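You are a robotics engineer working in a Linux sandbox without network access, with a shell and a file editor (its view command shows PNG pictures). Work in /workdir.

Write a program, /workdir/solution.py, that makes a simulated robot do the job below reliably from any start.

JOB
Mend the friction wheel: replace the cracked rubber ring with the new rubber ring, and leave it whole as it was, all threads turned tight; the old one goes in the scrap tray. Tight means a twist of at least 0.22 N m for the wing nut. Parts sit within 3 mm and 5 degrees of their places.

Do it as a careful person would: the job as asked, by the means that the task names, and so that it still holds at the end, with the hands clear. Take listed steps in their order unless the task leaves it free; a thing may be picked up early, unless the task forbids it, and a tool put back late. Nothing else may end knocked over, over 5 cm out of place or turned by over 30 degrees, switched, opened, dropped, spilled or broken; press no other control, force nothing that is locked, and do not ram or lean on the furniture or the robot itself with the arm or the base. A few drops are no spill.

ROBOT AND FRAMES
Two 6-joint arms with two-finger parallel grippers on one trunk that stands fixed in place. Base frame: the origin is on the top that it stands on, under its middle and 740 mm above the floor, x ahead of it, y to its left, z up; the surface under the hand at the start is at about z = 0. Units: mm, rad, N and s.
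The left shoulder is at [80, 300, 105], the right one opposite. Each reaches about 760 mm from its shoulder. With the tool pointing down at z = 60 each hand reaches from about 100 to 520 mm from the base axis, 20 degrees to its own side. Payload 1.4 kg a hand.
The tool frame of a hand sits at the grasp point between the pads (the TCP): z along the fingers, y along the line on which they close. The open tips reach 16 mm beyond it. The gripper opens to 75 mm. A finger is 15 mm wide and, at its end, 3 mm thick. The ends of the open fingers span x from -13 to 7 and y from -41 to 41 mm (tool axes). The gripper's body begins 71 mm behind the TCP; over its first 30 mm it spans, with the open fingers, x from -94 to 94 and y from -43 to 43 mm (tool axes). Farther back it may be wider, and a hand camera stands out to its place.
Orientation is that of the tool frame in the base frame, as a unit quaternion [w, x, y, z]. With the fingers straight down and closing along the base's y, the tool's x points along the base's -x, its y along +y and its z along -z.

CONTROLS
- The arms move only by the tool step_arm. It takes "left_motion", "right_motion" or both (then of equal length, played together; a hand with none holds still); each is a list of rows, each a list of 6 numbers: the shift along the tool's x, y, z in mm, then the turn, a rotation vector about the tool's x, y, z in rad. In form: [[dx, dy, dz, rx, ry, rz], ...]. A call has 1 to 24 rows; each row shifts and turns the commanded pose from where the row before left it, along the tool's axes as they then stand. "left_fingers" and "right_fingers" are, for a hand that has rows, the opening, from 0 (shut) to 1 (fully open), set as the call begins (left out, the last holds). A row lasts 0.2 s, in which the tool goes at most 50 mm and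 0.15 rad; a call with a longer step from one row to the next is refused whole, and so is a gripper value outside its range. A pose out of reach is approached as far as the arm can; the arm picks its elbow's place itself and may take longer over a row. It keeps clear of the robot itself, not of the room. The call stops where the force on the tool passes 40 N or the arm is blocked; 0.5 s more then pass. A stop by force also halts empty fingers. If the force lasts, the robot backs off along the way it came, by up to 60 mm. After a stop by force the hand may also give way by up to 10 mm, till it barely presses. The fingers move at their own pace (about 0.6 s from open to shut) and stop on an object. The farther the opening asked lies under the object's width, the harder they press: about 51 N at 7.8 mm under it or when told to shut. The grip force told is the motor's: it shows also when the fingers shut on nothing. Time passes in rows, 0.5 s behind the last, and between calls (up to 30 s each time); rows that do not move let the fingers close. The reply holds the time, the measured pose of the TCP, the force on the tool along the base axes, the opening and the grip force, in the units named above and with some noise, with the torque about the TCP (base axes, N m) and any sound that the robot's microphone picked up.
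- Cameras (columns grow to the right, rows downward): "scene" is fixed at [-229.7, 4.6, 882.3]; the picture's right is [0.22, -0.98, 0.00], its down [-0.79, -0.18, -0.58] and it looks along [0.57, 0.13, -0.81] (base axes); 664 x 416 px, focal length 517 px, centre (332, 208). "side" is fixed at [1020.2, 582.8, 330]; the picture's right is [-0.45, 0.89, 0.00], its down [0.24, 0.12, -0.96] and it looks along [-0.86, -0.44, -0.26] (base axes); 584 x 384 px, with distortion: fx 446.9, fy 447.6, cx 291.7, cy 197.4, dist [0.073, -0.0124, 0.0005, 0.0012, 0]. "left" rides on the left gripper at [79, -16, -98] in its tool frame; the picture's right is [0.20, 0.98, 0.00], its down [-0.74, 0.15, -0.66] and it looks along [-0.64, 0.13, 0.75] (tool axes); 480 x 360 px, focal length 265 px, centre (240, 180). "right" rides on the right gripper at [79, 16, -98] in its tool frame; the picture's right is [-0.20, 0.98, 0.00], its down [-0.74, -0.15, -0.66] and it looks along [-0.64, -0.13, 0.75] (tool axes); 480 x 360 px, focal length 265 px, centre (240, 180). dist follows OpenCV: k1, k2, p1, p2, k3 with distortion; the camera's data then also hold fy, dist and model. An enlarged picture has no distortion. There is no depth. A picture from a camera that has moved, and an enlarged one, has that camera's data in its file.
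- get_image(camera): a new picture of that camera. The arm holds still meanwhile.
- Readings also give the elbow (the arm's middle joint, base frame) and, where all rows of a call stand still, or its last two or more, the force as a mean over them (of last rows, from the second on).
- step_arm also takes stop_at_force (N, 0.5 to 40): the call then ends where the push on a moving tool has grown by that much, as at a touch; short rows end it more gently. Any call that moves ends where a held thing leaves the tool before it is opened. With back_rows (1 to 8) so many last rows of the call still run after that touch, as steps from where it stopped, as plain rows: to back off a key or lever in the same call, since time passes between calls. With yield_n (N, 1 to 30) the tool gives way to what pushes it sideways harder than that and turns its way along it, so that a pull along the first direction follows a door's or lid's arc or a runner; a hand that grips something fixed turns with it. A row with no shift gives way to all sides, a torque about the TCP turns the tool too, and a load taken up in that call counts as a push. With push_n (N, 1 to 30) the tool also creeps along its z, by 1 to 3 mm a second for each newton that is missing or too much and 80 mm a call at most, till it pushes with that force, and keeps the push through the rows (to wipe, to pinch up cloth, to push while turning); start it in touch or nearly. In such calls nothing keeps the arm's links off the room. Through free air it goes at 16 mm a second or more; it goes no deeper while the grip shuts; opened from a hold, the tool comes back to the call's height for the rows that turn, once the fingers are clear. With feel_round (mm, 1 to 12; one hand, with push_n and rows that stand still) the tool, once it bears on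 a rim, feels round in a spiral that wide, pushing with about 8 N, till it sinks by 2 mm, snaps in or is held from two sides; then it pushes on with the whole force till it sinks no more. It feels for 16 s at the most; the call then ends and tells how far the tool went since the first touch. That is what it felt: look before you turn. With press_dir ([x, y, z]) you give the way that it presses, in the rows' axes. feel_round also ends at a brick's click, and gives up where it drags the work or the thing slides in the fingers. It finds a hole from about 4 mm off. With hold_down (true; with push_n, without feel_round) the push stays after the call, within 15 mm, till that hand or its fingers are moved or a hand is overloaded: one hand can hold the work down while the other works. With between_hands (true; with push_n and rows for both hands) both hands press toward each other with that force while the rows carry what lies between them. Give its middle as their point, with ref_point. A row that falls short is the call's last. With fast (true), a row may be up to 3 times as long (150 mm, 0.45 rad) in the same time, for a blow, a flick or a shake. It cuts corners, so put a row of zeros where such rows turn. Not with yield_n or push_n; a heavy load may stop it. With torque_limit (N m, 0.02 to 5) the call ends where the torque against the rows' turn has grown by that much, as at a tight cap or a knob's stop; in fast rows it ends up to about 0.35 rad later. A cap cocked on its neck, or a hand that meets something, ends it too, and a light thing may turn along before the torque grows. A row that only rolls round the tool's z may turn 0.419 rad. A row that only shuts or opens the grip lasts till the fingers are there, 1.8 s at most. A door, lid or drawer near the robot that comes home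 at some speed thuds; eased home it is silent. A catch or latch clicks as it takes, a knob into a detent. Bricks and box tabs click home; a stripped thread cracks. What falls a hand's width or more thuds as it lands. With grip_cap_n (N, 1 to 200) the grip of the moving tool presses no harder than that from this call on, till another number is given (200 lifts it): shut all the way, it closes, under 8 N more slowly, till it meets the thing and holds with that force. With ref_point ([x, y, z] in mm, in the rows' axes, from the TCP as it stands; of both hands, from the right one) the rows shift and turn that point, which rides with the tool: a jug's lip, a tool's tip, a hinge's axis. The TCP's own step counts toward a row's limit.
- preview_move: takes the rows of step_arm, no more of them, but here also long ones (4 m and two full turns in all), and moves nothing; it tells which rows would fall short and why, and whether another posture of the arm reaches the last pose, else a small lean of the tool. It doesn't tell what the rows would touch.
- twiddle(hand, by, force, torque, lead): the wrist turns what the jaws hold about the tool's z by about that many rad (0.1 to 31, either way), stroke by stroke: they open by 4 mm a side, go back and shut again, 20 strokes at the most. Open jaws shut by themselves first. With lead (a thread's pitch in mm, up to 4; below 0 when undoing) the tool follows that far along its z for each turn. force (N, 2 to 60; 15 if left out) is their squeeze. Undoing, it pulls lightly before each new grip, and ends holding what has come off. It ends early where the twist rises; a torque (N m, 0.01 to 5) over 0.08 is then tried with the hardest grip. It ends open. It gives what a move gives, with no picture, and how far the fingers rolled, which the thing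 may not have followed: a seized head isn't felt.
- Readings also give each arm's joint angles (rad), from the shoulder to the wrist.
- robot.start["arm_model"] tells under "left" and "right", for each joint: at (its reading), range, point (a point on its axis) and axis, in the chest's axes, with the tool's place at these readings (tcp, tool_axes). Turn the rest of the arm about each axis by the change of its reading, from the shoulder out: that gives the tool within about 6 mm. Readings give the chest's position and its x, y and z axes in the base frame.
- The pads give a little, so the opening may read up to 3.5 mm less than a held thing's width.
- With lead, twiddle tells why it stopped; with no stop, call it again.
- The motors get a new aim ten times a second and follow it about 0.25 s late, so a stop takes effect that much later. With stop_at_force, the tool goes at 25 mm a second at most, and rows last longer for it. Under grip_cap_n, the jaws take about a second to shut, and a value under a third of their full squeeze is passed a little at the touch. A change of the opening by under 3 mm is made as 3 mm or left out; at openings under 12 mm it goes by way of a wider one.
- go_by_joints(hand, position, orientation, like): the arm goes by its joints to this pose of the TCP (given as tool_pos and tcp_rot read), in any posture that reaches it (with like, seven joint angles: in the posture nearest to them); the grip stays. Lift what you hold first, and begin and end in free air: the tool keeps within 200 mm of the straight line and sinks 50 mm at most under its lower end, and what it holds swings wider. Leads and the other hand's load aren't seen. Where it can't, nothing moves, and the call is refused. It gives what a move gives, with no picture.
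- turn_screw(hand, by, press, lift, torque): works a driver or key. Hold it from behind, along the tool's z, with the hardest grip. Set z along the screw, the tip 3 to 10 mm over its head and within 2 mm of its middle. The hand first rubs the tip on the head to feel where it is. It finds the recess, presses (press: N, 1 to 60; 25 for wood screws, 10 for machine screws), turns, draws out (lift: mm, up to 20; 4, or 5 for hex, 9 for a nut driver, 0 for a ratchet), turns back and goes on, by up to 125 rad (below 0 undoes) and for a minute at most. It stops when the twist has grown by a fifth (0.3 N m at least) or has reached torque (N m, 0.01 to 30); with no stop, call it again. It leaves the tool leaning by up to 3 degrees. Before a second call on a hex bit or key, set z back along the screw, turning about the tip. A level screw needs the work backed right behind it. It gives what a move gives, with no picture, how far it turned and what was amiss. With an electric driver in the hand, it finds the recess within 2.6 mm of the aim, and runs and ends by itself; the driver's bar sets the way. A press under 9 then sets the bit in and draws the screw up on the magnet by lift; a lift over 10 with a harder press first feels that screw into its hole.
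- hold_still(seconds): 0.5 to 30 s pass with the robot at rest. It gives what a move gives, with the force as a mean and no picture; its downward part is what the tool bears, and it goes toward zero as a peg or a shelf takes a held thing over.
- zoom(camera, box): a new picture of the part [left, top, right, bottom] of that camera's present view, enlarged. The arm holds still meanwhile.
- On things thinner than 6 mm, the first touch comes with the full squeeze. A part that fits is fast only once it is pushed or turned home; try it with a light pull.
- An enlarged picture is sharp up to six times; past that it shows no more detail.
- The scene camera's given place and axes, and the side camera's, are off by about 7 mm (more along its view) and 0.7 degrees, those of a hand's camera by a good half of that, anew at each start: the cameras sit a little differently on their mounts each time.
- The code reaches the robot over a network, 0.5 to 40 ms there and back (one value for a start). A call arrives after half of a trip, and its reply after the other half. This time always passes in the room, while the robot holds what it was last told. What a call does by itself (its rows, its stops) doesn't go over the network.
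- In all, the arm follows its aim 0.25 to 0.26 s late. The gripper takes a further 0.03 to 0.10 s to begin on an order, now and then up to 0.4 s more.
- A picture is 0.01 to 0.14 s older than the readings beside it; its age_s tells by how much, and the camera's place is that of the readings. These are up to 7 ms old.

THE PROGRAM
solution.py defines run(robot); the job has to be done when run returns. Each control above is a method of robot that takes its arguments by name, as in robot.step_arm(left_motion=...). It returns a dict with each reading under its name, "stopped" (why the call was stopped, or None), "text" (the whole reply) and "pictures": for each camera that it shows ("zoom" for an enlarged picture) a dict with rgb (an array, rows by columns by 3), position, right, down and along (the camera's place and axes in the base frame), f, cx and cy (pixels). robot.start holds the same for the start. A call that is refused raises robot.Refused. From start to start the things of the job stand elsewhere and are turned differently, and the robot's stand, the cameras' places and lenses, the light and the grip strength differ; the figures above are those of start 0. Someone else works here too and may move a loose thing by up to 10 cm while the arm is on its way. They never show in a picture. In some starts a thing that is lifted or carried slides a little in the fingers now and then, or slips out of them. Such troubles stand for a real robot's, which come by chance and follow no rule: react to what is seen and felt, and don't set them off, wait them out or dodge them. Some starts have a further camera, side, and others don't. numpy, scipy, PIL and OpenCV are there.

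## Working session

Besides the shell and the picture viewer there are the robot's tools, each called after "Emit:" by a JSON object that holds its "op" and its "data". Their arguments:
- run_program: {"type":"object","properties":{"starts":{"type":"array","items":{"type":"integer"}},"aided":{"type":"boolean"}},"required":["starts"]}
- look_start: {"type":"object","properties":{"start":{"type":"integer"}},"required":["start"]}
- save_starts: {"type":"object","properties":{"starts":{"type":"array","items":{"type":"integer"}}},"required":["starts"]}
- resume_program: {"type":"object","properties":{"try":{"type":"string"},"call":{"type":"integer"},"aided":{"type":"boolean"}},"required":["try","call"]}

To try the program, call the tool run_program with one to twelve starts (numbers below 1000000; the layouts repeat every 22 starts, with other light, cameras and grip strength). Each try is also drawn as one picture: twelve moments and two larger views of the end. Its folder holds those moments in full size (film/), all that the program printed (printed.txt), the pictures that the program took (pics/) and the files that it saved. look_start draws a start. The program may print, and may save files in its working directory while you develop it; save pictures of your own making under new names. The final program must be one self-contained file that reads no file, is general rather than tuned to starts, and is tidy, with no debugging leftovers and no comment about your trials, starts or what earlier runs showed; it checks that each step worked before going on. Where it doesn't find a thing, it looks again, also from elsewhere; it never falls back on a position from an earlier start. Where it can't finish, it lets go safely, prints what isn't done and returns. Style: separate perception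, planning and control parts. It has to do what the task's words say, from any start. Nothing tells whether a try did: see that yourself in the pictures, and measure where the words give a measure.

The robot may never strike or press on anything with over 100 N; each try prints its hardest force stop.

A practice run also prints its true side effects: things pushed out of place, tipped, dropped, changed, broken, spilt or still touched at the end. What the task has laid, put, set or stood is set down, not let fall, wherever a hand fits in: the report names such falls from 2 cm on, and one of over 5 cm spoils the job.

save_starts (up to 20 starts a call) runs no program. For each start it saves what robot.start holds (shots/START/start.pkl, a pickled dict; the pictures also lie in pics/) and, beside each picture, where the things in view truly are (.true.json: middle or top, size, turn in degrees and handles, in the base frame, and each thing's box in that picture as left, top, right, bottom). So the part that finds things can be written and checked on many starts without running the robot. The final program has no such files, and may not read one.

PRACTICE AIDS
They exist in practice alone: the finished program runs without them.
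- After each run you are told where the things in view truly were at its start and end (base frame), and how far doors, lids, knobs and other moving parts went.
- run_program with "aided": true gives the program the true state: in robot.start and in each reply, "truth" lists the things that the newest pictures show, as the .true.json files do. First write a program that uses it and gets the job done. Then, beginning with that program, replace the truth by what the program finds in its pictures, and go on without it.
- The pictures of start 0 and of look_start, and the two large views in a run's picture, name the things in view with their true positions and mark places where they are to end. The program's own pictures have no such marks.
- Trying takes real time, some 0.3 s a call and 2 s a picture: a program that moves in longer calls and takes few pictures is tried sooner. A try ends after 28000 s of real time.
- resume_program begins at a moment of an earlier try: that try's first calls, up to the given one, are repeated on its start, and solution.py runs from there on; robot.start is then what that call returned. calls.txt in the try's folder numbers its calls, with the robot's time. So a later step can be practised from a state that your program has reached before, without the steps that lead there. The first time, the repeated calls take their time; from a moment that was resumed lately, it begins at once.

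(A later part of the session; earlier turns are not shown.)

```bash
cd /workdir; cat src/p0*; cat src/p1*
```

```text
"""Replaces the rubber ring of the friction wheel.

One arm undoes the three wing nuts, parks them and the clamp plate on the table, lays the
cracked ring in the scrap tray, seats the new ring, and puts the plate and the nuts back.
The other arm only helps to search, and fetches the new ring if that lies out of reach.

Units are mm, rad, N and N m. A pose is a 4 x 4 matrix. The origin of a part lies in the
middle of its underside; that of the wheel lies on the table, with x towards a stud.
"""
import itertools
from collections import namedtuple
from contextlib import suppress
from copy import copy
from functools import cached_property, partial

import cv2
import numpy as np
from scipy.optimize import least_squares
from scipy.spatial.transform import Rotation

# --------------------------------------------------------------------------------------
# Dimensions
# --------------------------------------------------------------------------------------

DISC_R, DISC_TOP = 68.0, 30.0
STUD_ANGLES = np.arange(3) * 2 * np.pi / 3
STUDS = 45.0 * np.stack([np.cos(STUD_ANGLES), np.sin(STUD_ANGLES), np.zeros(3)], 1)
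STUD_R, STUD_TOP, STUD_TOP_R, PITCH = 4.0, 58.5, 3.1, 1.25
STUD_HEAD = np.array([(STUD_R, 57.4), (STUD_TOP_R, STUD_TOP)])
RING_R, RING_WALL_R, RING_H = 76.0, 68.0, 16.0
RING_SECTION = np.array([(60, 0.7), (60.7, 0), (70, 0), (73.2, 1.6), (75.2, 4.5), (76, 8),
                         (75.2, 11.5), (73.2, 14.4), (70, 16), (60.7, 16), (60, 15.3)])
PLATE_SEAT = DISC_TOP + RING_H
PLATE_R, PLATE_H, PLATE_EDGE, HOLE_R = 68.0, 2.5, 1.5, 4.7
HUB_R, HUB_BORE, HUB_TOP = 12.45, 9.3, 20.6
NUT_SEAT = PLATE_SEAT + PLATE_H
NUT_R, NUT_FOOT_R, NUT_BORE, NUT_H, WING_R = 6.7, 7.7, 4.4, 10.0, 18.0
WING = np.array([(6.5, 10.2), (11.2, 18), (14.8, 20), (17.7, 18.4), (WING_R, 13), (13.2, 4.9), (7, 3)])
WING_CREST = np.array([(8.5, 12.5), (10, 15), (11.5, 17.5), (13.2, 18.5), (15, 19.5), (16.2, 18.5)])
TRAY_HALF, TRAY_FLOOR, TRAY_RIM = 100.0, 4.0, 30.0
TRAY_SECTION = np.array([(95, 0), (TRAY_HALF, TRAY_RIM)])
TIP, FULL_OPENING = 16.0, 75.0


# --------------------------------------------------------------------------------------
# Geometry
# --------------------------------------------------------------------------------------

def frame(rotation, position):
    pose = np.eye(4)
    pose[:3, :3], pose[:3, 3] = rotation, position
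    return pose


def apply(pose, points):
    return np.asarray(points, float) @ pose[:3, :3].T + pose[:3, 3]


def invert(pose):
    return frame(pose[:3, :3].T, -pose[:3, :3].T @ pose[:3, 3])


def turn(vector):
    return cv2.Rodrigues(np.asarray(vector, float))[0]


def from_step(step):
    return frame(turn(step[3:6]), step[:3])


def to_step(pose):
    return np.r_[pose[:3, 3], Rotation.from_matrix(pose[:3, :3]).as_rotvec()]


def shift(x=0.0, y=0.0, z=0.0):
    return frame(np.eye(3), [x, y, z])


def spin(angle):
    return frame(turn([0, 0, angle]), [0, 0, 0])


def flat(position, yaw=0.0):
    return frame(turn([0, 0, yaw]), position)


def at_height(point, height):
    return np.array([point[0], point[1], height], float)


def facing(pose, yaw):
    """This pose turned about its own z to a yaw."""
    return pose @ spin(yaw - yaw_of(pose))


def tool_down(position, heading, lean=0.0):
    """A tool that points down, its camera facing the heading and its fingers leaning that way."""
    return frame(turn([0, 0, heading]) @ turn([0, -lean, 0]) @ np.diag([-1.0, 1.0, -1.0]), position)


def yaw_of(pose):
    return np.arctan2(pose[1, 0], pose[0, 0])


def tilt_of(pose):
    return np.arccos(np.clip(pose[2, 2], -1, 1))


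def heading_of(tool):
    return np.arctan2(-tool[0, 1], tool[1, 1])


def wrap(angle, period=2 * np.pi):
    return (angle + period / 2) % period - period / 2


def direction(angle):
    return np.stack([np.cos(angle), np.sin(angle), np.zeros_like(angle)], -1)


def apart(first, second):
    """The level distance between points."""
    return np.linalg.norm(np.asarray(first)[..., :2] - np.asarray(second)[..., :2], axis=-1)


def orthonormal(matrix):
    u, _, v = np.linalg.svd(matrix)
    return u @ v


# --------------------------------------------------------------------------------------
# Perception: pictures
# --------------------------------------------------------------------------------------

TABLE_COLOUR = np.array([0.82, 1.0, 1.17])
FINGER_HULLS = (
    np.array([(6, 0, 16), (6, 2.5, 15), (-5, 0, 16), (-15.5, 0, 5), (-25, 0, -8), (6, 8.5, -14),
              (6, 11, -27), (12, 0, -27), (-38, 0, -30)]),
    np.array([(6, 11, -27), (12, 0, -27), (-38, 0, -30), (-55, 0, -68), (20, 0, -68), (20, 16, -70), (0, 40, -66)]))
PALM_HULL = np.array([(x, y, z) for x, z in ((-26, -66), (10, -90)) for y in (-110, 110)])


def gripper_hulls(tool, opening):
    fingers = [(hull + [0, opening / 2, 0]) * [1, side, 1] for hull in FINGER_HULLS for side in (-1, 1)]
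    return [apply(tool, hull) for hull in fingers + [PALM_HULL]]


def ring_hulls(pose, section=RING_SECTION):
    sections = [apply(pose @ spin(angle), np.insert(section, 1, 0, 1)) for angle in np.linspace(0, 2 * np.pi, 25)]
    return [np.r_[first, second] for first, second in zip(sections, sections[1:])]


def round_hull(centre, *levels):
    """The hull of circles round an upright axis, each given by radius and height."""
    return np.concatenate([radius * direction(np.arange(16) * np.pi / 8) + at_height(centre, height) for radius, height in levels])


def nut_hulls(pose):
    wings = [[(side * radius, y, height) for radius, height in WING for y in (-1.5, 1.5)] for side in (-1, 1)]
    return [apply(pose, hull) for hull in wings + [round_hull((0, 0), (NUT_FOOT_R, 0), (NUT_R, NUT_H))]]


def colour_balance(rgb):
    """Gains that take a camera's colour cast away, judged by the table, the bluest large thing."""
    pixels = cv2.GaussianBlur(rgb.astype(np.float32), (0, 0), 2)[::4, ::4].reshape(-1, 3)
    pixels = pixels[pixels[:, 2] > 80]
    blueness = (pixels[:, 2] - pixels[:, 0]) / (pixels[:, 2] + pixels[:, 0])
    table = np.median(pixels[blueness > np.percentile(blueness, 80)], 0)
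    return (TABLE_COLOUR * table[1] / table).astype(np.float32)


class Picture:
    """A picture with its camera's pose and the convex hulls that block its view.

    Its properties are maps of one feature each.
    """

    def __init__(self, raw, balance, pose=None, hulls=()):
        self.rgb, self.balance = raw["rgb"], balance
        self.focal = raw["f"]
        self.centre = np.array([raw["cx"], raw["cy"]]) - 0.5
        axes = orthonormal(np.stack([raw["right"], raw["down"], raw["along"]], 1))
        self.pose = frame(axes, raw["position"]) if pose is None else pose
        self.hulls = list(hulls)

    @property
    def eye(self):
        return self.pose[:3, 3]

    def past(self, hulls):
        """This picture with more hulls in its way."""
        other = copy(self)
        other.hulls = self.hulls + hulls
        vars(other).pop("hidden", None)
        return other

    def project(self, points):
        local = apply(invert(self.pose), points)
        return self.centre + self.focal * local[..., :2] / np.maximum(local[..., 2:], 1e-3)

    def sample(self, feature, pixels):
        """A feature at these pixels; NaN outside the picture."""
        grid = np.clip(pixels, -9, 9000).astype(np.float32)
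        values = cv2.remap(getattr(self, feature).astype(np.float32), grid.reshape(len(grid), -1, 2), None,
                           cv2.INTER_LINEAR, borderMode=cv2.BORDER_CONSTANT, borderValue=float("nan"))
        return values.reshape(grid.shape[:-1])

    def shows(self, mask, points):
        """Whether these points of the room appear within a mask and clear of the gripper."""
        pixels = self.project(points)
        return (self.sample(mask, pixels) > 0.5) & (self.sample("hidden", pixels) < 0.5)

    def sees(self, points):
        return self.sample("hidden", self.project(points)) < 0.5

    @cached_property
    def smooth(self):
        return cv2.GaussianBlur(self.rgb.astype(np.float32), (0, 0), 0.7) * self.balance

    @cached_property
    def value(self):
        return self.smooth.max(2) / 100

    @cached_property
    def brightness(self):
        return np.log(self.smooth.mean(2) + 10)

    @cached_property
    def goldness(self):
        return np.clip(self.smooth[..., :2].min(2) - self.smooth[..., 2], 0, None) / 100

    @cached_property
    def blueness(self):
        return (self.smooth[..., 2] - self.smooth[..., 0]) / (self.smooth[..., 2] + self.smooth[..., 0] + 10)

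    @cached_property
    def greyness(self):
        return np.clip(1 - np.maximum(self.blueness / 0.15, -self.blueness / 0.22), 0, 1) * ~self.black

    @cached_property
    def redness(self):
        return (self.smooth[..., 0] - self.smooth[..., 1:].max(2)) / (self.smooth[..., 0] + 20)

    @cached_property
    def unlike_brown(self):
        return self.brightness + 3 * np.abs(self.blueness + 0.07)

    @cached_property
    def gold(self):
        return (self.goldness * 100 / (self.smooth[..., :2].max(2) + 20) > 0.27) & ~self.red

    @cached_property
    def red(self):
        return self.redness > 0.35

    @cached_property
    def table_value(self):
        blue = (self.blueness > 0.11) & (self.value > 0.7)
        return np.median(self.value[blue]) if blue.mean() > 0.02 else 1.5

    @cached_property
    def table(self):
        return (self.blueness > 0.105) & (self.value > 0.55 * self.table_value) & (self.value < 1.6 * self.table_value)

    @cached_property
    def black(self):
        return (self.value < 0.5 * self.table_value) & (self.blueness < 0.09) & ~self.red

    @cached_property
    def brown(self):
        dull = (self.value > 0.42 * self.table_value) & (self.value < 1.25 * self.table_value)
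        return dull & (self.blueness < -0.02) & ~self.red & ~self.gold

    @cached_property
    def hidden(self):
        mask = np.zeros(self.rgb.shape[:2], np.uint8)
        for hull in self.hulls:
            cv2.fillConvexPoly(mask, cv2.convexHull(self.project(hull).round().astype(np.int32)), 1)
        size = 2 * int(1 + self.focal / 250) + 1
        return cv2.dilate(mask, np.ones((size, size), np.uint8))


# --------------------------------------------------------------------------------------
# Perception: fitting the outlines of a part to the edges in a picture
# --------------------------------------------------------------------------------------

# At an outline, the feature rises outwards (sign 1), falls (-1) or does either (0).
Outline = namedtuple("Outline", "points along outward feature sign threshold")
Edge = namedtuple("Edge", "feature sign threshold")


class Fit(namedtuple("Fit", "pose support seen")):
    """A part's pose and, for each outline, how many points met an edge and how many were in view."""

    def holds(self, share=0.5, least=30):
        return self.support.sum() >= max(least, share * self.seen.sum())


def circle(centre, radius, count, edge):
    outward = direction(np.arange(count) * 2 * np.pi / count)
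    return Outline(np.asarray(centre) + radius * outward, np.cross([0, 0, 1.0], outward), outward, *edge)


def segment(start, end, outward, count, edge):
    start, end = np.asarray(start, float), np.asarray(end, float)
    along = np.tile((end - start) / np.linalg.norm(end - start), (count, 1))
    return Outline(np.linspace(start, end, count), along, np.tile(np.asarray(outward, float), (count, 1)), *edge)


def silhouette(centre, section, eye, outer, count, edge):
    """The outer or inner silhouette, seen from the eye, of a round part with this (radius, height) section."""
    outline, eye = circle(centre, 0, count, edge), eye - centre
    angles = np.arctan2(section[:, 0] - (outline.outward @ eye)[:, None], eye[2] - section[:, 1])
    radii, heights = section[angles.argmax(1) if outer else angles.argmin(1)].T
    return outline._replace(points=outline.points + outline.outward * radii[:, None] + np.outer(heights, [0, 0, 1]))


def find_edges(picture, pose, outline, reach):
    """The strongest edge within so many pixels across each point of an outline."""
    at = picture.project(apply(pose, outline.points))
    tangent = picture.project(apply(pose, outline.points + 0.1 * outline.along)) - at
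    normal = tangent[:, ::-1] * [1, -1] / (np.linalg.norm(tangent, axis=1, keepdims=True) + 1e-9)
    outward = picture.project(apply(pose, outline.points + 0.1 * outline.outward)) - at
    normal *= np.sign((outward * normal).sum(1, keepdims=True))
    offsets = np.arange(-reach - 1, reach + 1.01, 0.5)
    profile = picture.sample(outline.feature, at[:, None] + offsets[:, None] * normal[:, None])
    slope = np.nan_to_num(profile[:, 4:] - profile[:, :-4])
    slope = slope * outline.sign if outline.sign else np.abs(slope)
    rows, best = np.arange(len(at)), slope.argmax(1)
    peak = np.clip(best, 1, slope.shape[1] - 2)
    before, top, after = (slope[rows, peak + k] for k in (-1, 0, 1))
    fraction = np.clip(0.25 * (before - after) / np.minimum(before - 2 * top + after, -1e-9), -0.5, 0.5)
    edges = at + (offsets[peak + 2] + fraction)[:, None] * normal
    visible = picture.sample("hidden", at) < 0.1
    found = visible & (best == peak) & (top > outline.threshold) & (picture.sample("hidden", edges) < 0.1)
    return visible, found, edges, normal


def fit_outlines(picture, pose, outlines, reaches, freedom):
    """Refines a pose; freedom is how far it may be off along and about its own axes."""
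    freedom, step = np.asarray(freedom, float), np.zeros(6)
    points = np.concatenate([outline.points for outline in outlines])

    def misfit(trial):
        return ((picture.project(apply(pose @ from_step(trial * freedom), points)) - edges) * normals).sum(1)

    for reach in reaches:
        matches = [find_edges(picture, pose @ from_step(step * freedom), outline, reach) for outline in outlines]
        visible, found, edges, normals = (np.concatenate(column) for column in zip(*matches))
        for scale in np.geomspace(reach / 2, max(0.4, reach / 8), 6):
            error = misfit(step)
            slopes = np.stack([(misfit(step + 1e-4 * unit) - error) / 1e-4 for unit in np.eye(6)], 1) * found[:, None]
            weighted = slopes.T / (scale ** 2 + error ** 2)
            step = step - np.linalg.solve(weighted @ slopes + np.eye(6), weighted @ error + step)
    starts = np.cumsum([0] + [len(outline.points) for outline in outlines[:-1]])
    close = found & (np.abs(misfit(step)) < 1.0)
    DEBUG.fit = (picture, pose @ from_step(step * freedom), outlines)  # dev
    return Fit(pose @ from_step(step * freedom), np.add.reduceat(close * 1, starts), np.add.reduceat(visible * 1, starts))


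def finger_outlines(opening):
    edges = [((4.2, 0, 16), (-3.3, 0, 16), (0, 0, 1)), ((-6.3, 0, 14.5), (-14.8, 0, 5.5), (-1, 0, 1)),
             ((-16.6, 0, 3), (-24.2, 0, -7.4), (-1, 0, 0.6)), ((5.8, 4.1, 8.8), (5.6, 8.2, -12.8), (0, 1, 0))]
    offset = np.array([0, opening / 2, 0])
    return [segment((start + offset) * mirror, (end + offset) * mirror, outward * mirror, 12, Edge("value", 1, 0.08))
< truncated lines 366-370 >
... -1, 0.15)


def plate_outlines(height=0.0):
    return [circle((0, 0, height + PLATE_EDGE), PLATE_R, 160, OUT_OF_GOLD),
            circle((0, 0, height + HUB_TOP), HUB_BORE, 48, ANY_EDGE),
            circle((0, 0, height + HUB_TOP), HUB_R, 48, ANY_EDGE)]


def hole_outlines(eye):
    section = np.array([(HOLE_R, 0), (HOLE_R, PLATE_H)])
    return [silhouette(stud, section, eye, False, 32, INTO_GOLD) for stud in STUDS]


def stud_outlines(studs=range(3)):
    return [circle(STUDS[k] + [0, 0, STUD_TOP], STUD_TOP_R, 24, ANY_EDGE) for k in studs]


def stud_head_outlines(stud, eye):
    """The flanks and the far side of a stud's head, against the plate."""
    edge, away = Edge("blueness", -1, 0.08), direction(np.arctan2(*(stud - eye)[1::-1]))
    head = silhouette(stud, STUD_HEAD, eye, True, 48, edge)
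    far = head.outward @ away > 0
    sides = np.outer([1, -1], np.cross(away, [0, 0, 1]))
    return [Outline(head.points[far], head.along[far], head.outward[far], *edge)] + [
        segment(at_height(stud + STUD_R * side, STUD_TOP - 5), at_height(stud + STUD_R * side, STUD_TOP - 1), side, 6, edge)
        for side in sides]


def wheel_outlines(nuts):
    """The wheel with its plate on and tight nuts on these studs."""
    return (plate_outlines(PLATE_SEAT) + stud_outlines(k for k in range(3) if k not in nuts)
            + [circle(STUDS[k] + [0, 0, NUT_SEAT + NUT_H], NUT_R, 32, INTO_GOLD) for k in nuts])


def ring_outlines(eye, mask):
    feature = "value" if mask == "black" else "unlike_brown"
    return [silhouette(np.zeros(3), RING_SECTION, eye, sign > 0, 120, Edge(feature, sign, 0.14)) for sign in (1, -1)]


# --------------------------------------------------------------------------------------
# Perception: finding the things
# --------------------------------------------------------------------------------------

CELL = 5.0
GRID = np.stack(np.meshgrid(np.arange(0, 900, CELL), np.arange(-750, 750, CELL), [0.0], indexing="ij"), -1)[:, :, 0]
Spot = namedtuple("Spot", "pose score")


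def from_above(picture, mask, height):
    """A mask as it lies on the table's grid, for things at this height."""
    points = GRID + [0, 0, height]
    steep = apart(points, picture.eye) < 3.5 * (picture.eye[2] - height)
    return picture.shows(mask, points) & steep


def spot_round(picture, height, bands, spokes=24):
    """The middle of the round thing that best shows each band's mask at that band's radius."""
    maps = {mask: from_above(picture, mask, height) for _, mask in bands}
    votes = np.zeros(GRID.shape[:2], np.float32)
    for way in direction(np.arange(spokes) * 2 * np.pi / spokes)[:, :2]:
        votes += np.all([np.roll(maps[mask], -np.round(radius * way / CELL).astype(int), (0, 1)) for radius, mask in bands], 0)
    votes = cv2.GaussianBlur(votes, (0, 0), 1.0) / spokes
    best = np.unravel_index(votes.argmax(), votes.shape)
    return Spot(flat(GRID[best]), votes[best])


def spot_wheel(picture):
    return spot_round(picture, PLATE_SEAT, [(28, "gold"), (60, "gold"), (90, "table")])


def spot_plate(picture):
    return spot_round(picture, PLATE_H, [(28, "gold"), (60, "gold"), (78, "table")])


def spot_ring(picture, mask):
    return spot_round(picture, RING_H / 2, [(38, "table"), (RING_WALL_R, mask), (97, "table")])


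def spot_tray(picture):
    """The square that holds the most red and the least bare table."""
    red, table = from_above(picture, "red", TRAY_RIM / 2), from_above(picture, "table", TRAY_RIM / 2)
    evidence = red.astype(np.float32) - table
    x, y = np.meshgrid(*[np.arange(-30, 31) * CELL] * 2, indexing="ij")
    best = Spot(None, -np.inf)
    for yaw in np.radians(np.arange(0, 90, 5)):
        extent = np.maximum(abs(x * np.cos(yaw) + y * np.sin(yaw)), abs(y * np.cos(yaw) - x * np.sin(yaw)))
        square = (extent < TRAY_HALF + CELL).astype(np.float32)
        scores = cv2.filter2D(evidence, -1, square / square.sum(), borderType=cv2.BORDER_CONSTANT)
        at = np.unravel_index(scores.argmax(), scores.shape)
        if scores[at] > best.score:
            best = Spot(flat(GRID[at], yaw), scores[at])
    return best


def stud_yaw(picture, pose, height):
    """The turn of a plate that lays its three studs, holes or nuts on what isn't gold."""
    marks = np.concatenate([circle(stud + [0, 0, height], radius, 12, ANY_EDGE).points for stud in STUDS for radius in (2, 4)])
    yaws = np.radians(np.arange(120.0))
    points = np.array([apply(pose @ spin(yaw), marks) for yaw in yaws])
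    hits = (picture.sees(points) & ~picture.shows("gold", points)).sum(1)
    return yaws[np.convolve(np.tile(hits, 3), np.ones(5), "same")[120:240].argmax()]


def best_guess(score, mean, spread, count=1200, rounds=10):
    """Narrows a cloud of guesses down to the one that scores best."""
    noise = np.random.default_rng(0).standard_normal((rounds, count, len(mean)))
    for scatter in noise:
        guesses = mean + spread * scatter
        best = guesses[np.argsort(score(guesses))[-count // 25:]]
        mean, spread = best.mean(0), 0.3 * np.asarray(spread) + best.std(0)
    return mean


def rough_round(picture, near, mask, inside, outside):
    """The pose, level or not, of a round part that shows a mask at some radii and not at others."""
    points = np.concatenate([circle(np.zeros(3), radius, 24, ANY_EDGE).points for radius in inside + outside])
    weights = np.repeat([1 / len(inside)] * len(inside) + [-0.7 / len(outside)] * len(outside), 24)

    def score(steps):
        turned = np.einsum("nij,pj->npi", Rotation.from_rotvec(steps[:, 3:]).as_matrix(), points)
        return picture.shows(mask, turned + steps[:, None, :3]) @ weights - 10 * (steps[:, 3:] ** 2).sum(1)

    return from_step(best_guess(score, np.r_[at_height(near[:3, 3], 25), 0, 0, 0], [30, 30, 20, 0.2, 0.2, 0]))


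def find_wheel(picture, near):
    """The whole wheel, nuts on."""
    outlines, freedom = wheel_outlines(range(3)), [10, 10, 10, 0.07, 0.07, 0.1]
    pose = fit_outlines(picture, near, outlines[:1], [28, 20, 12, 5], [12, 12, 10, 0.07, 0.07, 0]).pose
    pose = pose @ spin(stud_yaw(picture, pose, NUT_SEAT + NUT_H))
    pose = fit_outlines(picture, pose, outlines[:1] + outlines[3:], [10, 5], freedom).pose
    fit = fit_outlines(picture, pose, outlines, [3, 2], freedom)
    return fit.pose if fit.holds(0.55, 120) else None


def fit_plate(picture, pose, slack=4.0):
    """The plate keeps its yaw unless two of its holes show."""
    eye, freedom = apply(invert(pose), picture.eye), [slack] * 3 + [slack / 80] * 3
    rim = fit_outlines(picture, pose, plate_outlines()[:1], [4 * slack, 2 * slack, 4], freedom[:5] + [0]).pose
    turned = rim @ spin(wrap(stud_yaw(picture, rim, PLATE_EDGE), 2 * np.pi / 3))
    fit = fit_outlines(picture, turned, plate_outlines() + hole_outlines(eye), [4, 3, 2], freedom)
    if not fit.holds(0.45, 100):
        return None
    return fit.pose if (fit.support[3:] > 8).sum() >= 2 else facing(fit.pose, yaw_of(pose))


def find_plate(picture, near):
    return fit_plate(picture, rough_round(picture, near, "gold", [30, 63], [73]))


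def fit_ring(picture, pose, mask, slack=4.0):
    for reaches in ([3 * slack, 1.5 * slack], [4, 2]):
        outlines = ring_outlines(apply(invert(pose), picture.eye), mask)
        fit = fit_outlines(picture, pose, outlines, reaches, [slack] * 3 + [slack / 100] * 2 + [0])
        pose = fit.pose
    return pose if fit.holds(0.5, 60) else None


def find_ring(picture, near, mask):
    return fit_ring(picture, rough_round(picture, near, mask, [63, 73], [50, 86]) @ shift(z=-RING_H / 2), mask, 6.0)


def find_tray(picture, pose):
    for reaches in ([30, 15], [6, 3]):
        sides = silhouette(np.zeros(3), TRAY_SECTION, apply(invert(pose), picture.eye), True, 4, ANY_EDGE)
        outlines = [segment(middle - 80 * along, middle + 80 * along, outward, 30, Edge("redness", -1, 0.15))
                    for middle, along, outward in zip(*sides[:3])]
        fit = fit_outlines(picture, pose, outlines, reaches, [15, 15, 7, 0.015, 0.015, 0.09])
        pose = fit.pose
    return pose if (fit.support >= 6).sum() >= 3 and fit.holds(0.6) else None


def wing_yaw(picture, nut, feature):
    """The turn of an upright nut that lays the crests of its wings on the least of a background's feature."""
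    crests = np.array([(side * radius, y, height) for radius, height in WING_CREST for side in (-1, 1) for y in (-1, 0, 1)])
    yaws = np.radians(np.arange(0, 180, 3.0))
    points = np.array([apply(nut @ spin(yaw), crests) for yaw in yaws])
    values = picture.sample(feature, picture.project(points))
    background = np.nanmedian(values)
    evidence = np.where(picture.sees(points), background - values, 0).sum(1)
    return yaws[np.convolve(np.tile(evidence, 3), np.ones(3), "same")[60:120].argmax()]


def nut_outlines(outer=ANY_EDGE, inner=ANY_EDGE):
    """The edges of a nut's top face; its flanks mirror what is round it."""
    return [circle((0, 0, NUT_H), NUT_R, 60, outer), circle((0, 0, NUT_H), NUT_BORE, 40, inner)]


def patch(middle, extent, cell):
    steps = np.arange(-extent, extent + cell / 2, cell)
    return np.stack(np.meshgrid(steps, steps, [0.0], indexing="ij"), -1)[:, :, 0] + middle


def grey_at(picture, points):
    return np.nan_to_num(picture.sample("greyness", picture.project(points))) * picture.sees(points)


def band_mean(image, inner, outer, cell):
    """For each cell of an image, the mean between two distances round it."""
    radius = apart(patch(np.zeros(3), cell * np.ceil(outer / cell), cell), [0, 0])
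    band = ((radius >= inner) & (radius < outer)).astype(np.float32)
    return cv2.filter2D(image.astype(np.float32), -1, band / band.sum())


def spot_nut(picture, near, within):
    """The upright nut that shows best within so far of a place: a grey top round a bore."""
    points = patch(near + [0, 0, NUT_H], within + 12, 0.7)
    grey = grey_at(picture, points)
    scores = band_mean(grey, NUT_BORE + 0.5, NUT_R - 0.5, 0.7) - band_mean(grey, NUT_R + 1, NUT_R + 4, 0.7)
    scores *= (apart(points, near) < within) * band_mean(picture.sees(points), 0, NUT_R + 4, 0.7)
    best = np.unravel_index(scores.argmax(), scores.shape)
    return Spot(flat(at_height(points[best], near[2])), scores[best])


def find_nut(picture, near, within):
    """A nut standing on the table, with x along its wings."""
    spot = spot_nut(picture, near, within)
    if spot.score < 0.3:
        return None
    outlines = nut_outlines(Edge("blueness", 1, 0.04), Edge("blueness", -1, 0.04))
    fit = fit_outlines(picture, spot.pose, outlines, [5, 3, 2], [2, 2, 1, 0, 0, 0])
    return fit.pose @ spin(wing_yaw(picture, fit.pose, "blueness")) if fit.holds(0.35, 25) else None


def nut_height(picture, stud):
    """How high the underside of the nut on a stud is; None if the stud is bare."""
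    spot = spot_nut(picture, at_height(stud, (NUT_SEAT + STUD_TOP) / 2), 8)
    top = apply(spot.pose, [0, 0, NUT_H])
    drop = (picture.eye[2] - top[2]) * apart(picture.eye, stud) / apart(picture.eye, top)
    return picture.eye[2] - drop - NUT_H if spot.score > 0.54 else None


def spot_stray_nut(picture, near, within):
    """The lone grey patch that shows best within so far of a point of the ground."""
    points = patch(near + [0, 0, 8], within + 40, 2.0)
    grey, seen = grey_at(picture, points), band_mean(picture.sees(points), 26, 36, 2.0)
    scores = band_mean(grey, 0, 10, 2.0) + band_mean(grey, 0, 20, 2.0) - 4 * band_mean(grey, 26, 36, 2.0) / (seen + 0.01)
    scores *= (apart(points, near) < within) & (seen > 0.2)
    best = np.unravel_index(scores.argmax(), scores.shape)
    return Spot(flat(at_height(points[best], near[2])), scores[best])


def grounded(nut):
    """A nut's pose, moved up or down till it touches the table."""
    return shift(z=-np.concatenate(nut_hulls(nut))[:, 2].min()) @ nut


# A nut comes to rest upright, on its flank, or on the tips of its wings.
NUT_RESTS = [grounded(from_step([0, 0, 0, tilt, 0, 0]) @ shift(z=-NUT_H)) for tilt in np.radians([0, 99, 119])]


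def nut_image(pose, eye, cell):
    """Where on the ground a nut looks grey from an eye; an upright one does so only with its top."""
    size, hulls, shades = int(35 / cell), nut_hulls(pose), [1, 1, 1]
    if tilt_of(pose) < 0.1:
        tops = [apply(pose, round_hull((0, 0), (radius, NUT_H))) for radius in (NUT_R, NUT_BORE)]
        hulls, shades = hulls + [tops[0], tops[1], hulls[0][:8], hulls[1][:8]], [0.25, 0.25, 0.25, 1, 0.25, 1, 1]
    image = np.zeros((2 * size + 1, 2 * size + 1), np.float32)
    for hull, shade in zip(hulls, shades):
        ground = hull + (hull - eye) * hull[:, 2:] / (eye[2] - hull[:, 2:])
        cv2.fillConvexPoly(image, cv2.convexHull((ground[:, 1::-1] / cell + size).round().astype(np.int32)), shade)
    return image


def match_nut(picture, ground, cell=0.7):
    """The resting nut near a point of the ground that is most like what is grey there."""
    points, places = patch(ground, 35 + 14, cell), patch(ground, 14, cell)
    seen, grey = picture.sees(points).astype(np.float32), grey_at(picture, points).astype(np.float32)
    best = Spot(None, -np.inf)
    for pose in [spin(yaw) @ rest for rest in NUT_RESTS for yaw in np.radians(np.arange(0, 360, 5))]:
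        image = nut_image(pose, picture.eye - ground, cell)
        overlap, weight = cv2.matchTemplate(grey, image, cv2.TM_CCORR), cv2.matchTemplate(seen, image ** 2, cv2.TM_CCORR)
        scores = overlap / np.sqrt(np.maximum(weight, 0.7 * np.sum(image ** 2)))
        at = np.unravel_index(scores.argmax(), scores.shape)
        if scores[at] > best.score:
            best = Spot(shift(*places[at]) @ pose, scores[at])
    return best._replace(score=best.score / (np.linalg.norm(grey[apart(points, best.pose[:3, 3]) < 30]) + 1))


def fit_held_nut(picture, pose):
    """A nut between the fingers, which fix its place along y."""
    pose = fit_outlines(picture, pose, nut_outlines(), [30, 15, 6], [3, 0.3, 2, 0, 0, 0]).pose
    fit = fit_outlines(picture, pose, nut_outlines(), [5, 2], [2, 0.3, 2, 0, 0.05, 0])
    return fit.pose if fit.holds(0.45, 30) else None


def fit_stud(picture, stud):
    """The place of a bare stud that stands out of the plate."""
    outlines = stud_head_outlines(np.zeros(3), picture.eye - stud)
    fit = fit_outlines(picture, flat(stud), outlines, [picture.focal / 50, picture.focal / 150 + 1, 2], [2, 2, 0, 0, 0, 0])
    return fit.pose[:3, 3] if fit.holds(0.55, 20) else None


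# For each large thing: how it is spotted from afar, and how and from what height its pose is found.
Finder = namedtuple("Finder", "spot find height", defaults=[220.0])
RING_MASKS = {"old ring": "brown", "new ring": "black"}
FINDERS = {"wheel": Finder(spot_wheel, find_wheel), "plate": Finder(spot_plate, find_plate), "tray": Finder(spot_tray, find_tray, 300.0),
           **{name: Finder(partial(spot_ring, mask=mask), partial(find_ring, mask=mask)) for name, mask in RING_MASKS.items()}}
```

```bash
cd /workdir; sed -n 228,246p src/p1.py; cat src/p2.py
```

```text
    DEBUG.fit = (picture, pose @ from_step(step * freedom), outlines)  # dev
    return Fit(pose @ from_step(step * freedom), np.add.reduceat(close * 1, starts), np.add.reduceat(visible * 1, starts))


def finger_outlines(opening):
    edges = [((4.2, 0, 16), (-3.3, 0, 16), (0, 0, 1)), ((-6.3, 0, 14.5), (-14.8, 0, 5.5), (-1, 0, 1)),
             ((-16.6, 0, 3), (-24.2, 0, -7.4), (-1, 0, 0.6)), ((5.8, 4.1, 8.8), (5.6, 8.2, -12.8), (0, 1, 0))]
    offset = np.array([0, opening / 2, 0])
    return [segment((start + offset) * mirror, (end + offset) * mirror, outward * mirror, 12, Edge("value", 1, 0.08))
            for start, end, outward in edges for mirror in np.array([(1, -1, 1), (1, 1, 1)])]


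ANY_EDGE = Edge("brightness", 0, 0.08)
INTO_GOLD, OUT_OF_GOLD = Edge("goldness", 1, 0.15), Edge("goldness", -1, 0.15)


def plate_outlines(height=0.0):
    return [circle((0, 0, height + PLATE_EDGE), PLATE_R, 160, OUT_OF_GOLD),
            circle((0, 0, height + HUB_TOP), HUB_BORE, 48, ANY_EDGE),

# --------------------------------------------------------------------------------------
# Planning: the arm's kinematics
# --------------------------------------------------------------------------------------

JOINTS = [0, 1, 3, 4, 5, 6]
ELBOW, PITCH_JOINTS, LEAST_BEND = 2, slice(1, 4), 0.3


class Kinematics:
    """Where an arm's six joints put its tool, and how to set them for a pose."""

    def __init__(self, model, chest):
        self.axes = np.array(model["axis"])[JOINTS] @ chest[:3, :3].T
        self.axes /= np.linalg.norm(self.axes, axis=1, keepdims=True)
        self.points = apply(chest, np.array(model["point"])[JOINTS])
        self.rest, self.limits = np.array(model["at"])[JOINTS], np.array(model["range"])[JOINTS]
        self.limits[ELBOW, 0] = LEAST_BEND
        self.tool = chest @ frame(orthonormal(np.array(model["tool_axes"]).T), model["tcp"])
        self.shoulder = at_height(self.points[0], 0)

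    def azimuth(self, point):
        return np.arctan2(point[1] - self.shoulder[1], point[0] - self.shoulder[0])

    def forward_with_slopes(self, angles):
        pose, axes, points = np.eye(4), [], []
        for axis, point, angle in zip(self.axes, self.points, angles - self.rest):
            axes.append(pose[:3, :3] @ axis)
            points.append(apply(pose, point))
            rotation = turn(axis * angle)
            pose = pose @ frame(rotation, point - rotation @ point)
        pose = pose @ self.tool
        return pose, np.c_[np.cross(axes, pose[:3, 3] - points), axes].T

    def forward(self, angles):
        return self.forward_with_slopes(angles)[0]

    def inverse(self, target, angles=None):
        """The angles for a pose, whatever their limits; None beyond the arm's length."""
        if angles is None:
            azimuth = self.azimuth(target[:3, 3])
            angles = self.rest + np.array([azimuth, 0, 0, 0, 0, wrap(heading_of(target) - azimuth)]) * self.axes[:, 2]
        weights = np.array([1, 1, 1, 200, 200, 200.0])
        for _ in range(30):
            pose, slopes = self.forward_with_slopes(angles)
            error = weights * np.r_[target[:3, 3] - pose[:3, 3], cv2.Rodrigues(target[:3, :3] @ pose[:3, :3].T)[0][:, 0]]
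            if np.linalg.norm(error) < 0.01:
                return angles
            slopes = weights[:, None] * slopes
            change = np.linalg.solve(slopes.T @ slopes + 4 * np.eye(6), slopes.T @ error)
            angles = angles + change * min(1, 0.4 / np.abs(change).max())
        return None

    def allows(self, angles, margin):
        return angles is not None and np.all(np.abs(angles - self.limits.mean(1)) < np.ptp(self.limits, axis=1) / 2 - margin)

    def leaning(self, target, lean):
        """This pose with its fingers leaning away from the shoulder."""
        axis = direction(self.azimuth(target[:3, 3]) - np.pi / 2)
        return frame(turn(lean * axis) @ target[:3, :3], target[:3, 3])


def straight_path(kinematics, start, target, pivot, pace, swing):
    """Tool poses that take a point of the tool along a straight line and keep the wrist within its range."""
    ends = np.array([apply(start, pivot), apply(target, pivot)])
    rolls = [wrap(heading_of(pose) - kinematics.azimuth(end)) for pose, end in zip((start, target), ends)]
    leans = [spin(-heading_of(pose)) @ pose for pose in (start, target)]
    tilt = to_step(invert(leans[0]) @ leans[1])[3:]

    def pose_at(part):
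        point = ends[0] + part * (ends[1] - ends[0])
        heading = kinematics.azimuth(point) + rolls[0] + part * (rolls[1] - rolls[0])
        rotation = turn([0, 0, heading]) @ leans[0][:3, :3] @ turn(part * tilt)
        return frame(rotation, point - rotation @ pivot)

    samples = [pose_at(part) for part in np.linspace(0, 1, 9)]
    steps = np.array([to_step(invert(first) @ second) for first, second in zip(samples, samples[1:])])
    longest = max(np.linalg.norm(steps[:, :3], axis=1).max() / pace, np.linalg.norm(steps[:, 3:], axis=1).max() / swing)
    count = max(1, int(np.ceil(8 * longest - 0.01)))
    return [pose_at(part / count) for part in range(1, count + 1)]


def joint_rows(kinematics, start, target, fast):
    """The rows from one set of angles to another, so many that none is too long and only the last joint moves fast."""
    longest = np.array([49, 0.148]) * (3 if fast else 1)
    for count in itertools.count(max(1, int(np.ceil(np.abs(target - start)[:-1].max() / 0.13)))):
        poses = [kinematics.forward(angles) for angles in np.linspace(start, target, count + 1)]
        steps = np.array([to_step(invert(first) @ second) for first, second in zip(poses, poses[1:])])
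        if np.all(np.linalg.norm(steps.reshape(-1, 2, 3), axis=2) < longest):
            return np.where(np.abs(steps) < [0.02] * 3 + [1e-4] * 3, 0.0, steps).tolist()


def viewpoint(kinematics, place, height=220.0):
    """A tool pose in easy reach whose camera, at up to this height, sees a place clear of the fingers."""
    azimuth, distance = kinematics.azimuth(place), np.clip(apart(place, kinematics.shoulder), 180, 800)
    for height in np.arange(height, 190, -20):
        for lean in np.arange(0, 0.7, 0.05):
            tool = tool_down([0, 0, 0], azimuth, lean)
            eye = kinematics.shoulder + (distance - height * np.tan(0.5 + lean)) * direction(azimuth) + [0, 0, height]
            tool = shift(*(eye - apply(tool, [79, 0, -98]))) @ tool
            angles = kinematics.inverse(tool) if (tool[:3, 3] - kinematics.shoulder) @ direction(azimuth) > 120 else None
            if kinematics.allows(angles, 0.05) and angles[ELBOW] > 0.8:
                return tool
    return tool


def lookouts(kinematics):
    """Tool poses near the shoulder that between them look over the arm's part of the table."""
    inwards = -np.sign(kinematics.shoulder[1])
    return [tool_down(kinematics.shoulder + 200 * direction(inwards * azimuth) + [0, 0, 170], inwards * (azimuth + roll), 0.15)
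            for azimuth, roll in ((-0.1, -0.8), (0.0, 0.0), (0.6, 0.0), (0.8, 0.5))]


# --------------------------------------------------------------------------------------
# Planning: room on the table, and grasps
# --------------------------------------------------------------------------------------

NUTS = ["nut 1", "nut 2", "nut 3"]
RADII = {"wheel": RING_R, "old ring": RING_R, "new ring": RING_R, "plate": PLATE_R, "plate's place": PLATE_R,
         **dict.fromkeys(NUTS, WING_R)}
# The upright solids of each thing: middle, inner and outer radius, and top.
SOLIDS = {"wheel": [((0, 0), -1, DISC_R, DISC_TOP)] + [(stud[:2], -1, 10, STUD_TOP) for stud in STUDS],
          "tray": [((0, 0), 92, TRAY_HALF, TRAY_RIM)], "plate": [((0, 0), -1, PLATE_R, PLATE_H), ((0, 0), -1, HUB_R, HUB_TOP)],
          **dict.fromkeys(RING_MASKS, [((0, 0), 60, RING_R, RING_H)]), **dict.fromkeys(NUTS, [((0, 0), -1, WING_R, 2 * NUT_H)])}
HAND_POINTS, HAND_R = np.array([(55, 0, -85), (-55, 0, -85), (-45, 0, -200)]), 50.0
MAST_R = 50.0
GRIP_HEIGHT = TIP + 3
RING_OPENING = 34.0


class Table:
    """The known things, and the cells of the grid that are seen to hold nothing tall."""

    def __init__(self, shoulders):
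        self.things = {}
        self.low = np.any([apart(GRID, shoulder) < 150 for shoulder in shoulders], 0)

    def note(self, picture):
        self.low |= from_above(picture, "table", 0)

    def place(self, name, pose):
        self.things[name] = pose
        self.low |= self.distance(name, GRID) < 25

    def position(self, name):
        return self.things[name][:3, 3]

    def distance(self, name, points):
        if name == "tray":
            return np.abs(apply(invert(self.things[name]), points)[..., :2]).max(-1) - TRAY_HALF
        return apart(points, self.position(name)) - RADII[name]

    def room(self, points, but):
        """How far these points are from the known things."""
        return np.min([self.distance(name, points) for name in self.things if name not in but], 0)

    def lies_free(self, name):
        """Whether a thing lies level on the bare table, clear of the others."""
        pose = self.things[name]
        return pose[2, 3] < 12 and tilt_of(pose) < 0.08 and self.room(pose[:3, 3], [name]) > RADII[name] + 8

    def hulls(self, name, ground):
        """What may be taken for a stray nut that lies on the table or, with the ground at its height, on the plate."""
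        things = self.things
        hulls = [apply(things[nut], round_hull((0, 0), (12, 0), (WING_R + 4, 10), (WING_R + 4, 21))) for nut in NUTS if nut != name]
        if ground > DISC_TOP:
            hulls += [apply(things["wheel"], round_hull(stud, (HOLE_R, NUT_SEAT), (HOLE_R, STUD_TOP + 1))) for stud in STUDS]
            return hulls + ring_hulls(things["wheel"], np.array([(PLATE_R - 1, NUT_SEAT), (2 * PLATE_R, NUT_SEAT)]))
        tray = [(x, y, z) for x in (-TRAY_HALF, TRAY_HALF) for y in (-TRAY_HALF, TRAY_HALF) for z in (0, TRAY_RIM)]
        wheel = round_hull((0, 0), (RING_R + 3, DISC_TOP), (RING_R + 3, PLATE_SEAT), (PLATE_R - 15, STUD_TOP))
        return hulls + [apply(things["tray"], tray), apply(things["wheel"], wheel)] + ring_hulls(things["new ring"])

    def finger_room(self, points, but):
        """How far sideways the nearest of these points is from anything that stands higher than it."""
        rooms = [np.inf]
        for name in self.things.keys() & SOLIDS.keys() - {but}:
            local = apply(invert(self.things[name]), points)
            for middle, inner, outer, top in SOLIDS[name]:
                radii = np.linalg.norm(local[local[:, 2] < top - 4, :2] - middle, np.inf if name == "tray" else 2, axis=1)
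                rooms.extend(np.maximum(inner - radii, radii - outer))
        return min(rooms)

    def clearance(self, ignored):
        """For each cell, how far it is from any unseen patch that is wider than so many cells."""
        low = cv2.morphologyEx(self.low.astype(np.uint8), cv2.MORPH_CLOSE, np.ones((ignored, ignored), np.uint8))
        return np.minimum(CELL * cv2.distanceTransform(low, cv2.DIST_L2, 5), apart(GRID, [0, 0]) - MAST_R)

    def headroom(self):
        return self.clearance(15)

    def corridor_room(self, name, points, headings):
        """The room beside a hand that leans in low, from these headings, on a thing at these points."""
        corridor = points + np.multiply.outer([0, 50, 100, 150], direction(headings))
        return np.minimum(self.room(corridor, [name, "plate's place"]), self.clearance(7)[cells(corridor)] + 15).min(0)

    def parking_place(self, name, near, shoulders, reach):
        """The free place for a thing that lies nearest to a point and within reach of these shoulders."""
        room, footing, headroom = self.room(GRID, [name]) - RADII[name], self.clearance(7) - RADII[name], self.headroom()
        distances = np.array([apart(GRID, shoulder) for shoulder in shoulders])
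        for squeeze in (0, 10, 20):
            free = (room > 37 - squeeze) & (footing > 30 - squeeze) & (headroom > 125 - squeeze)
            free &= (distances.min(0) > 205 - squeeze) & (distances.max(0) < reach + squeeze)
            if free.any():
                return GRID[free][apart(GRID[free], near).argmin()]
        return None


def cells(points):
    indices = np.round((np.asarray(points) - GRID[0, 0])[..., :2] / CELL).astype(int)
    return tuple(np.moveaxis(np.clip(indices, 0, np.array(GRID.shape[:2]) - 1), -1, 0))


def finger_points(opening):
    """Points on the outer faces of the fingers, in the tool's frame."""
    return np.array([(x, side * (opening / 2 + y), z) for side in (-1, 1)
                     for x, y, z in ((6, 2, 16), (-5, 2, 16), (-15, 2, 5), (-25, 2, -8), (6, 7, -8), (-38, 2, -30), (10, 11, -27))])


def grip_from_above(part, heading, height=GRIP_HEIGHT):
    """The tool pose that is square on a nut or on the plate's hub."""
    return facing(part, heading) @ tool_down([0, 0, height], 0.0)


def ring_in_hand(lean, side):
    """A ring's pose in the tool's frame when its wall is gripped on this side."""
    tool = tool_down(np.zeros(3), 0.0, lean)
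    return invert(shift(*([0, side * RING_WALL_R, RING_H / 2 + 1] - 10 * tool[:3, 2])) @ tool)


Choice = namedtuple("Choice", "cost plan")


def best_ring_turn(arm, table, name, place, held):
    """Of the turns of a held ring at a place, the reachable one that leaves the hand the most room."""
    headroom, choices = table.headroom(), []
    for roll in np.radians(np.arange(-90, 91, 10)):
        pose = facing(place, arm.azimuth(place[:3, 3]) + roll)
        tool = pose @ invert(held)
        room = table.finger_room(apply(tool, finger_points(RING_OPENING)), name)
        overhead = np.clip(HAND_R + 50 - headroom[cells(apply(tool, HAND_POINTS))], 0, None).mean()
        choices.append(Choice(10 * abs(roll) + 2 * max(0, 25 - room) + 10 * max(0, -room) + overhead, pose))
    for choice in sorted(choices, key=lambda choice: choice.cost):
        if all(arm.solve(shift(z=rise) @ choice.plan @ invert(held), margin=0.03) is not None for rise in (45, -8)):
            return choice
    return Choice(np.inf, None)


def plan_ring_move(arm, table, name, source, target):
    """The grasp that suits both places best, with the ring's turn at the source; None if there is none."""
    best_cost, best = np.inf, None
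    for lean in (0.0, 0.15, 0.3, 0.45, 0.55, 0.65, 0.72):
        for side in (-1, 1):
            held = ring_in_hand(lean, side)
            if 40 * lean < best_cost:
                pick, put = (best_ring_turn(arm, table, name, place, held) for place in (source, target))
                if 40 * lean + pick.cost + put.cost < best_cost:
                    best_cost, best = 40 * lean + pick.cost + put.cost, (held, pick.plan)
                    DEBUG.plan = (lean, side, round(pick.cost), round(put.cost))  # dev
    return best


# A fallen nut is taken by the tips of its wings with a leaning hand, which then rolls half round to stand it up.
RIGHTING_LEANS, RIGHTING_ROLL = (-0.6, 0.8), np.radians(105)
BOSS, WING_TIPS = np.array([0, 0, 8.0]), np.array([0, 0, 15.7])
NutGrip = namedtuple("NutGrip", "tool opening")


def ground_under(nut):
    return NUT_SEAT if nut[2, 3] > DISC_TOP else 0.0


def nut_grip(nut, quarter, lean):
    """The grip with the fingertips on the ground; even quarter turns close on the boss, odd ones on the wings' tips."""
    middle, opening = ((BOSS, 32.0), (WING_TIPS, 48.0))[quarter % 2]
    tool = tool_down(apply(nut, middle), yaw_of(nut) + quarter * np.pi / 2, lean) @ shift(x=-6 * lean)
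    spare = apply(tool, finger_points(opening))[:, 2].min() - ground_under(nut)
    return NutGrip(tool @ shift(z=spare / np.cos(lean)), opening)


def righting_tools(nut):
    """The tool's poses as it takes a fallen nut and as it stands it up."""
    tool = nut_grip(nut, 3, RIGHTING_LEANS[0]).tool
    return tool, tool_down(at_height(tool[:3, 3], 22), heading_of(tool) + np.pi, RIGHTING_LEANS[1])


def can_right(arm, table, name):
    nut = table.things[name]
    tools = righting_tools(nut)
    return (all(arm.solve(shift(z=rise) @ tool) is not None for tool in tools for rise in (-5, 80))
            and table.corridor_room(name, nut[:3, 3], heading_of(tools[0])) > 35)


def plan_nut_grips(arm, table, name):
    """The few best grips on a stray nut."""
    nut, choices = table.things[name], []
    fallen = tilt_of(nut) > 1
    for quarter, lean in itertools.product(range(4), (0.0, 0.3, 0.6)):
        grip = nut_grip(nut, quarter, lean)
        room = table.finger_room(apply(grip.tool, finger_points(grip.opening)), name)
        if all(arm.solve(shift(z=rise) @ grip.tool, margin=0.08) is not None for rise in (-5, 56)):
            choices.append(Choice(8 * lean + 3 * (quarter % 2 != fallen) - min(room, 6), grip))
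    grips = [choice.plan for choice in sorted(choices, key=lambda choice: choice.cost)[:4]]
    return [nut_grip(nut, 3, RIGHTING_LEANS[0])] if fallen and can_right(arm, table, name) else grips


def plan_righting_place(arm, table, name):
    """Where and how to lay the fallen nut in the hand so that there is room to stand it up."""
    points, choices = GRID[np.abs(apart(GRID, arm.kinematics.shoulder) - 290) < 80], []
    lying = tool_down(np.zeros(3), 0.0) @ arm.load
    for side in (-1, 1):
        headings = arm.azimuth(points.T) + side * RIGHTING_ROLL
        costs = apart(points, arm.position) - 10 * np.minimum(table.corridor_room(name, points, headings), 70)
        best = costs.argmin()
        pose = grounded(flat(points[best], headings[best] + np.pi / 2 - yaw_of(lying)) @ shift(*-lying[:3, 3]) @ lying)
        choices.append(Choice(costs[best] + 1000 * (arm.solve(arm.holding_at(pose)) is None), pose))
    return min(choices, key=lambda choice: choice.cost).plan
```

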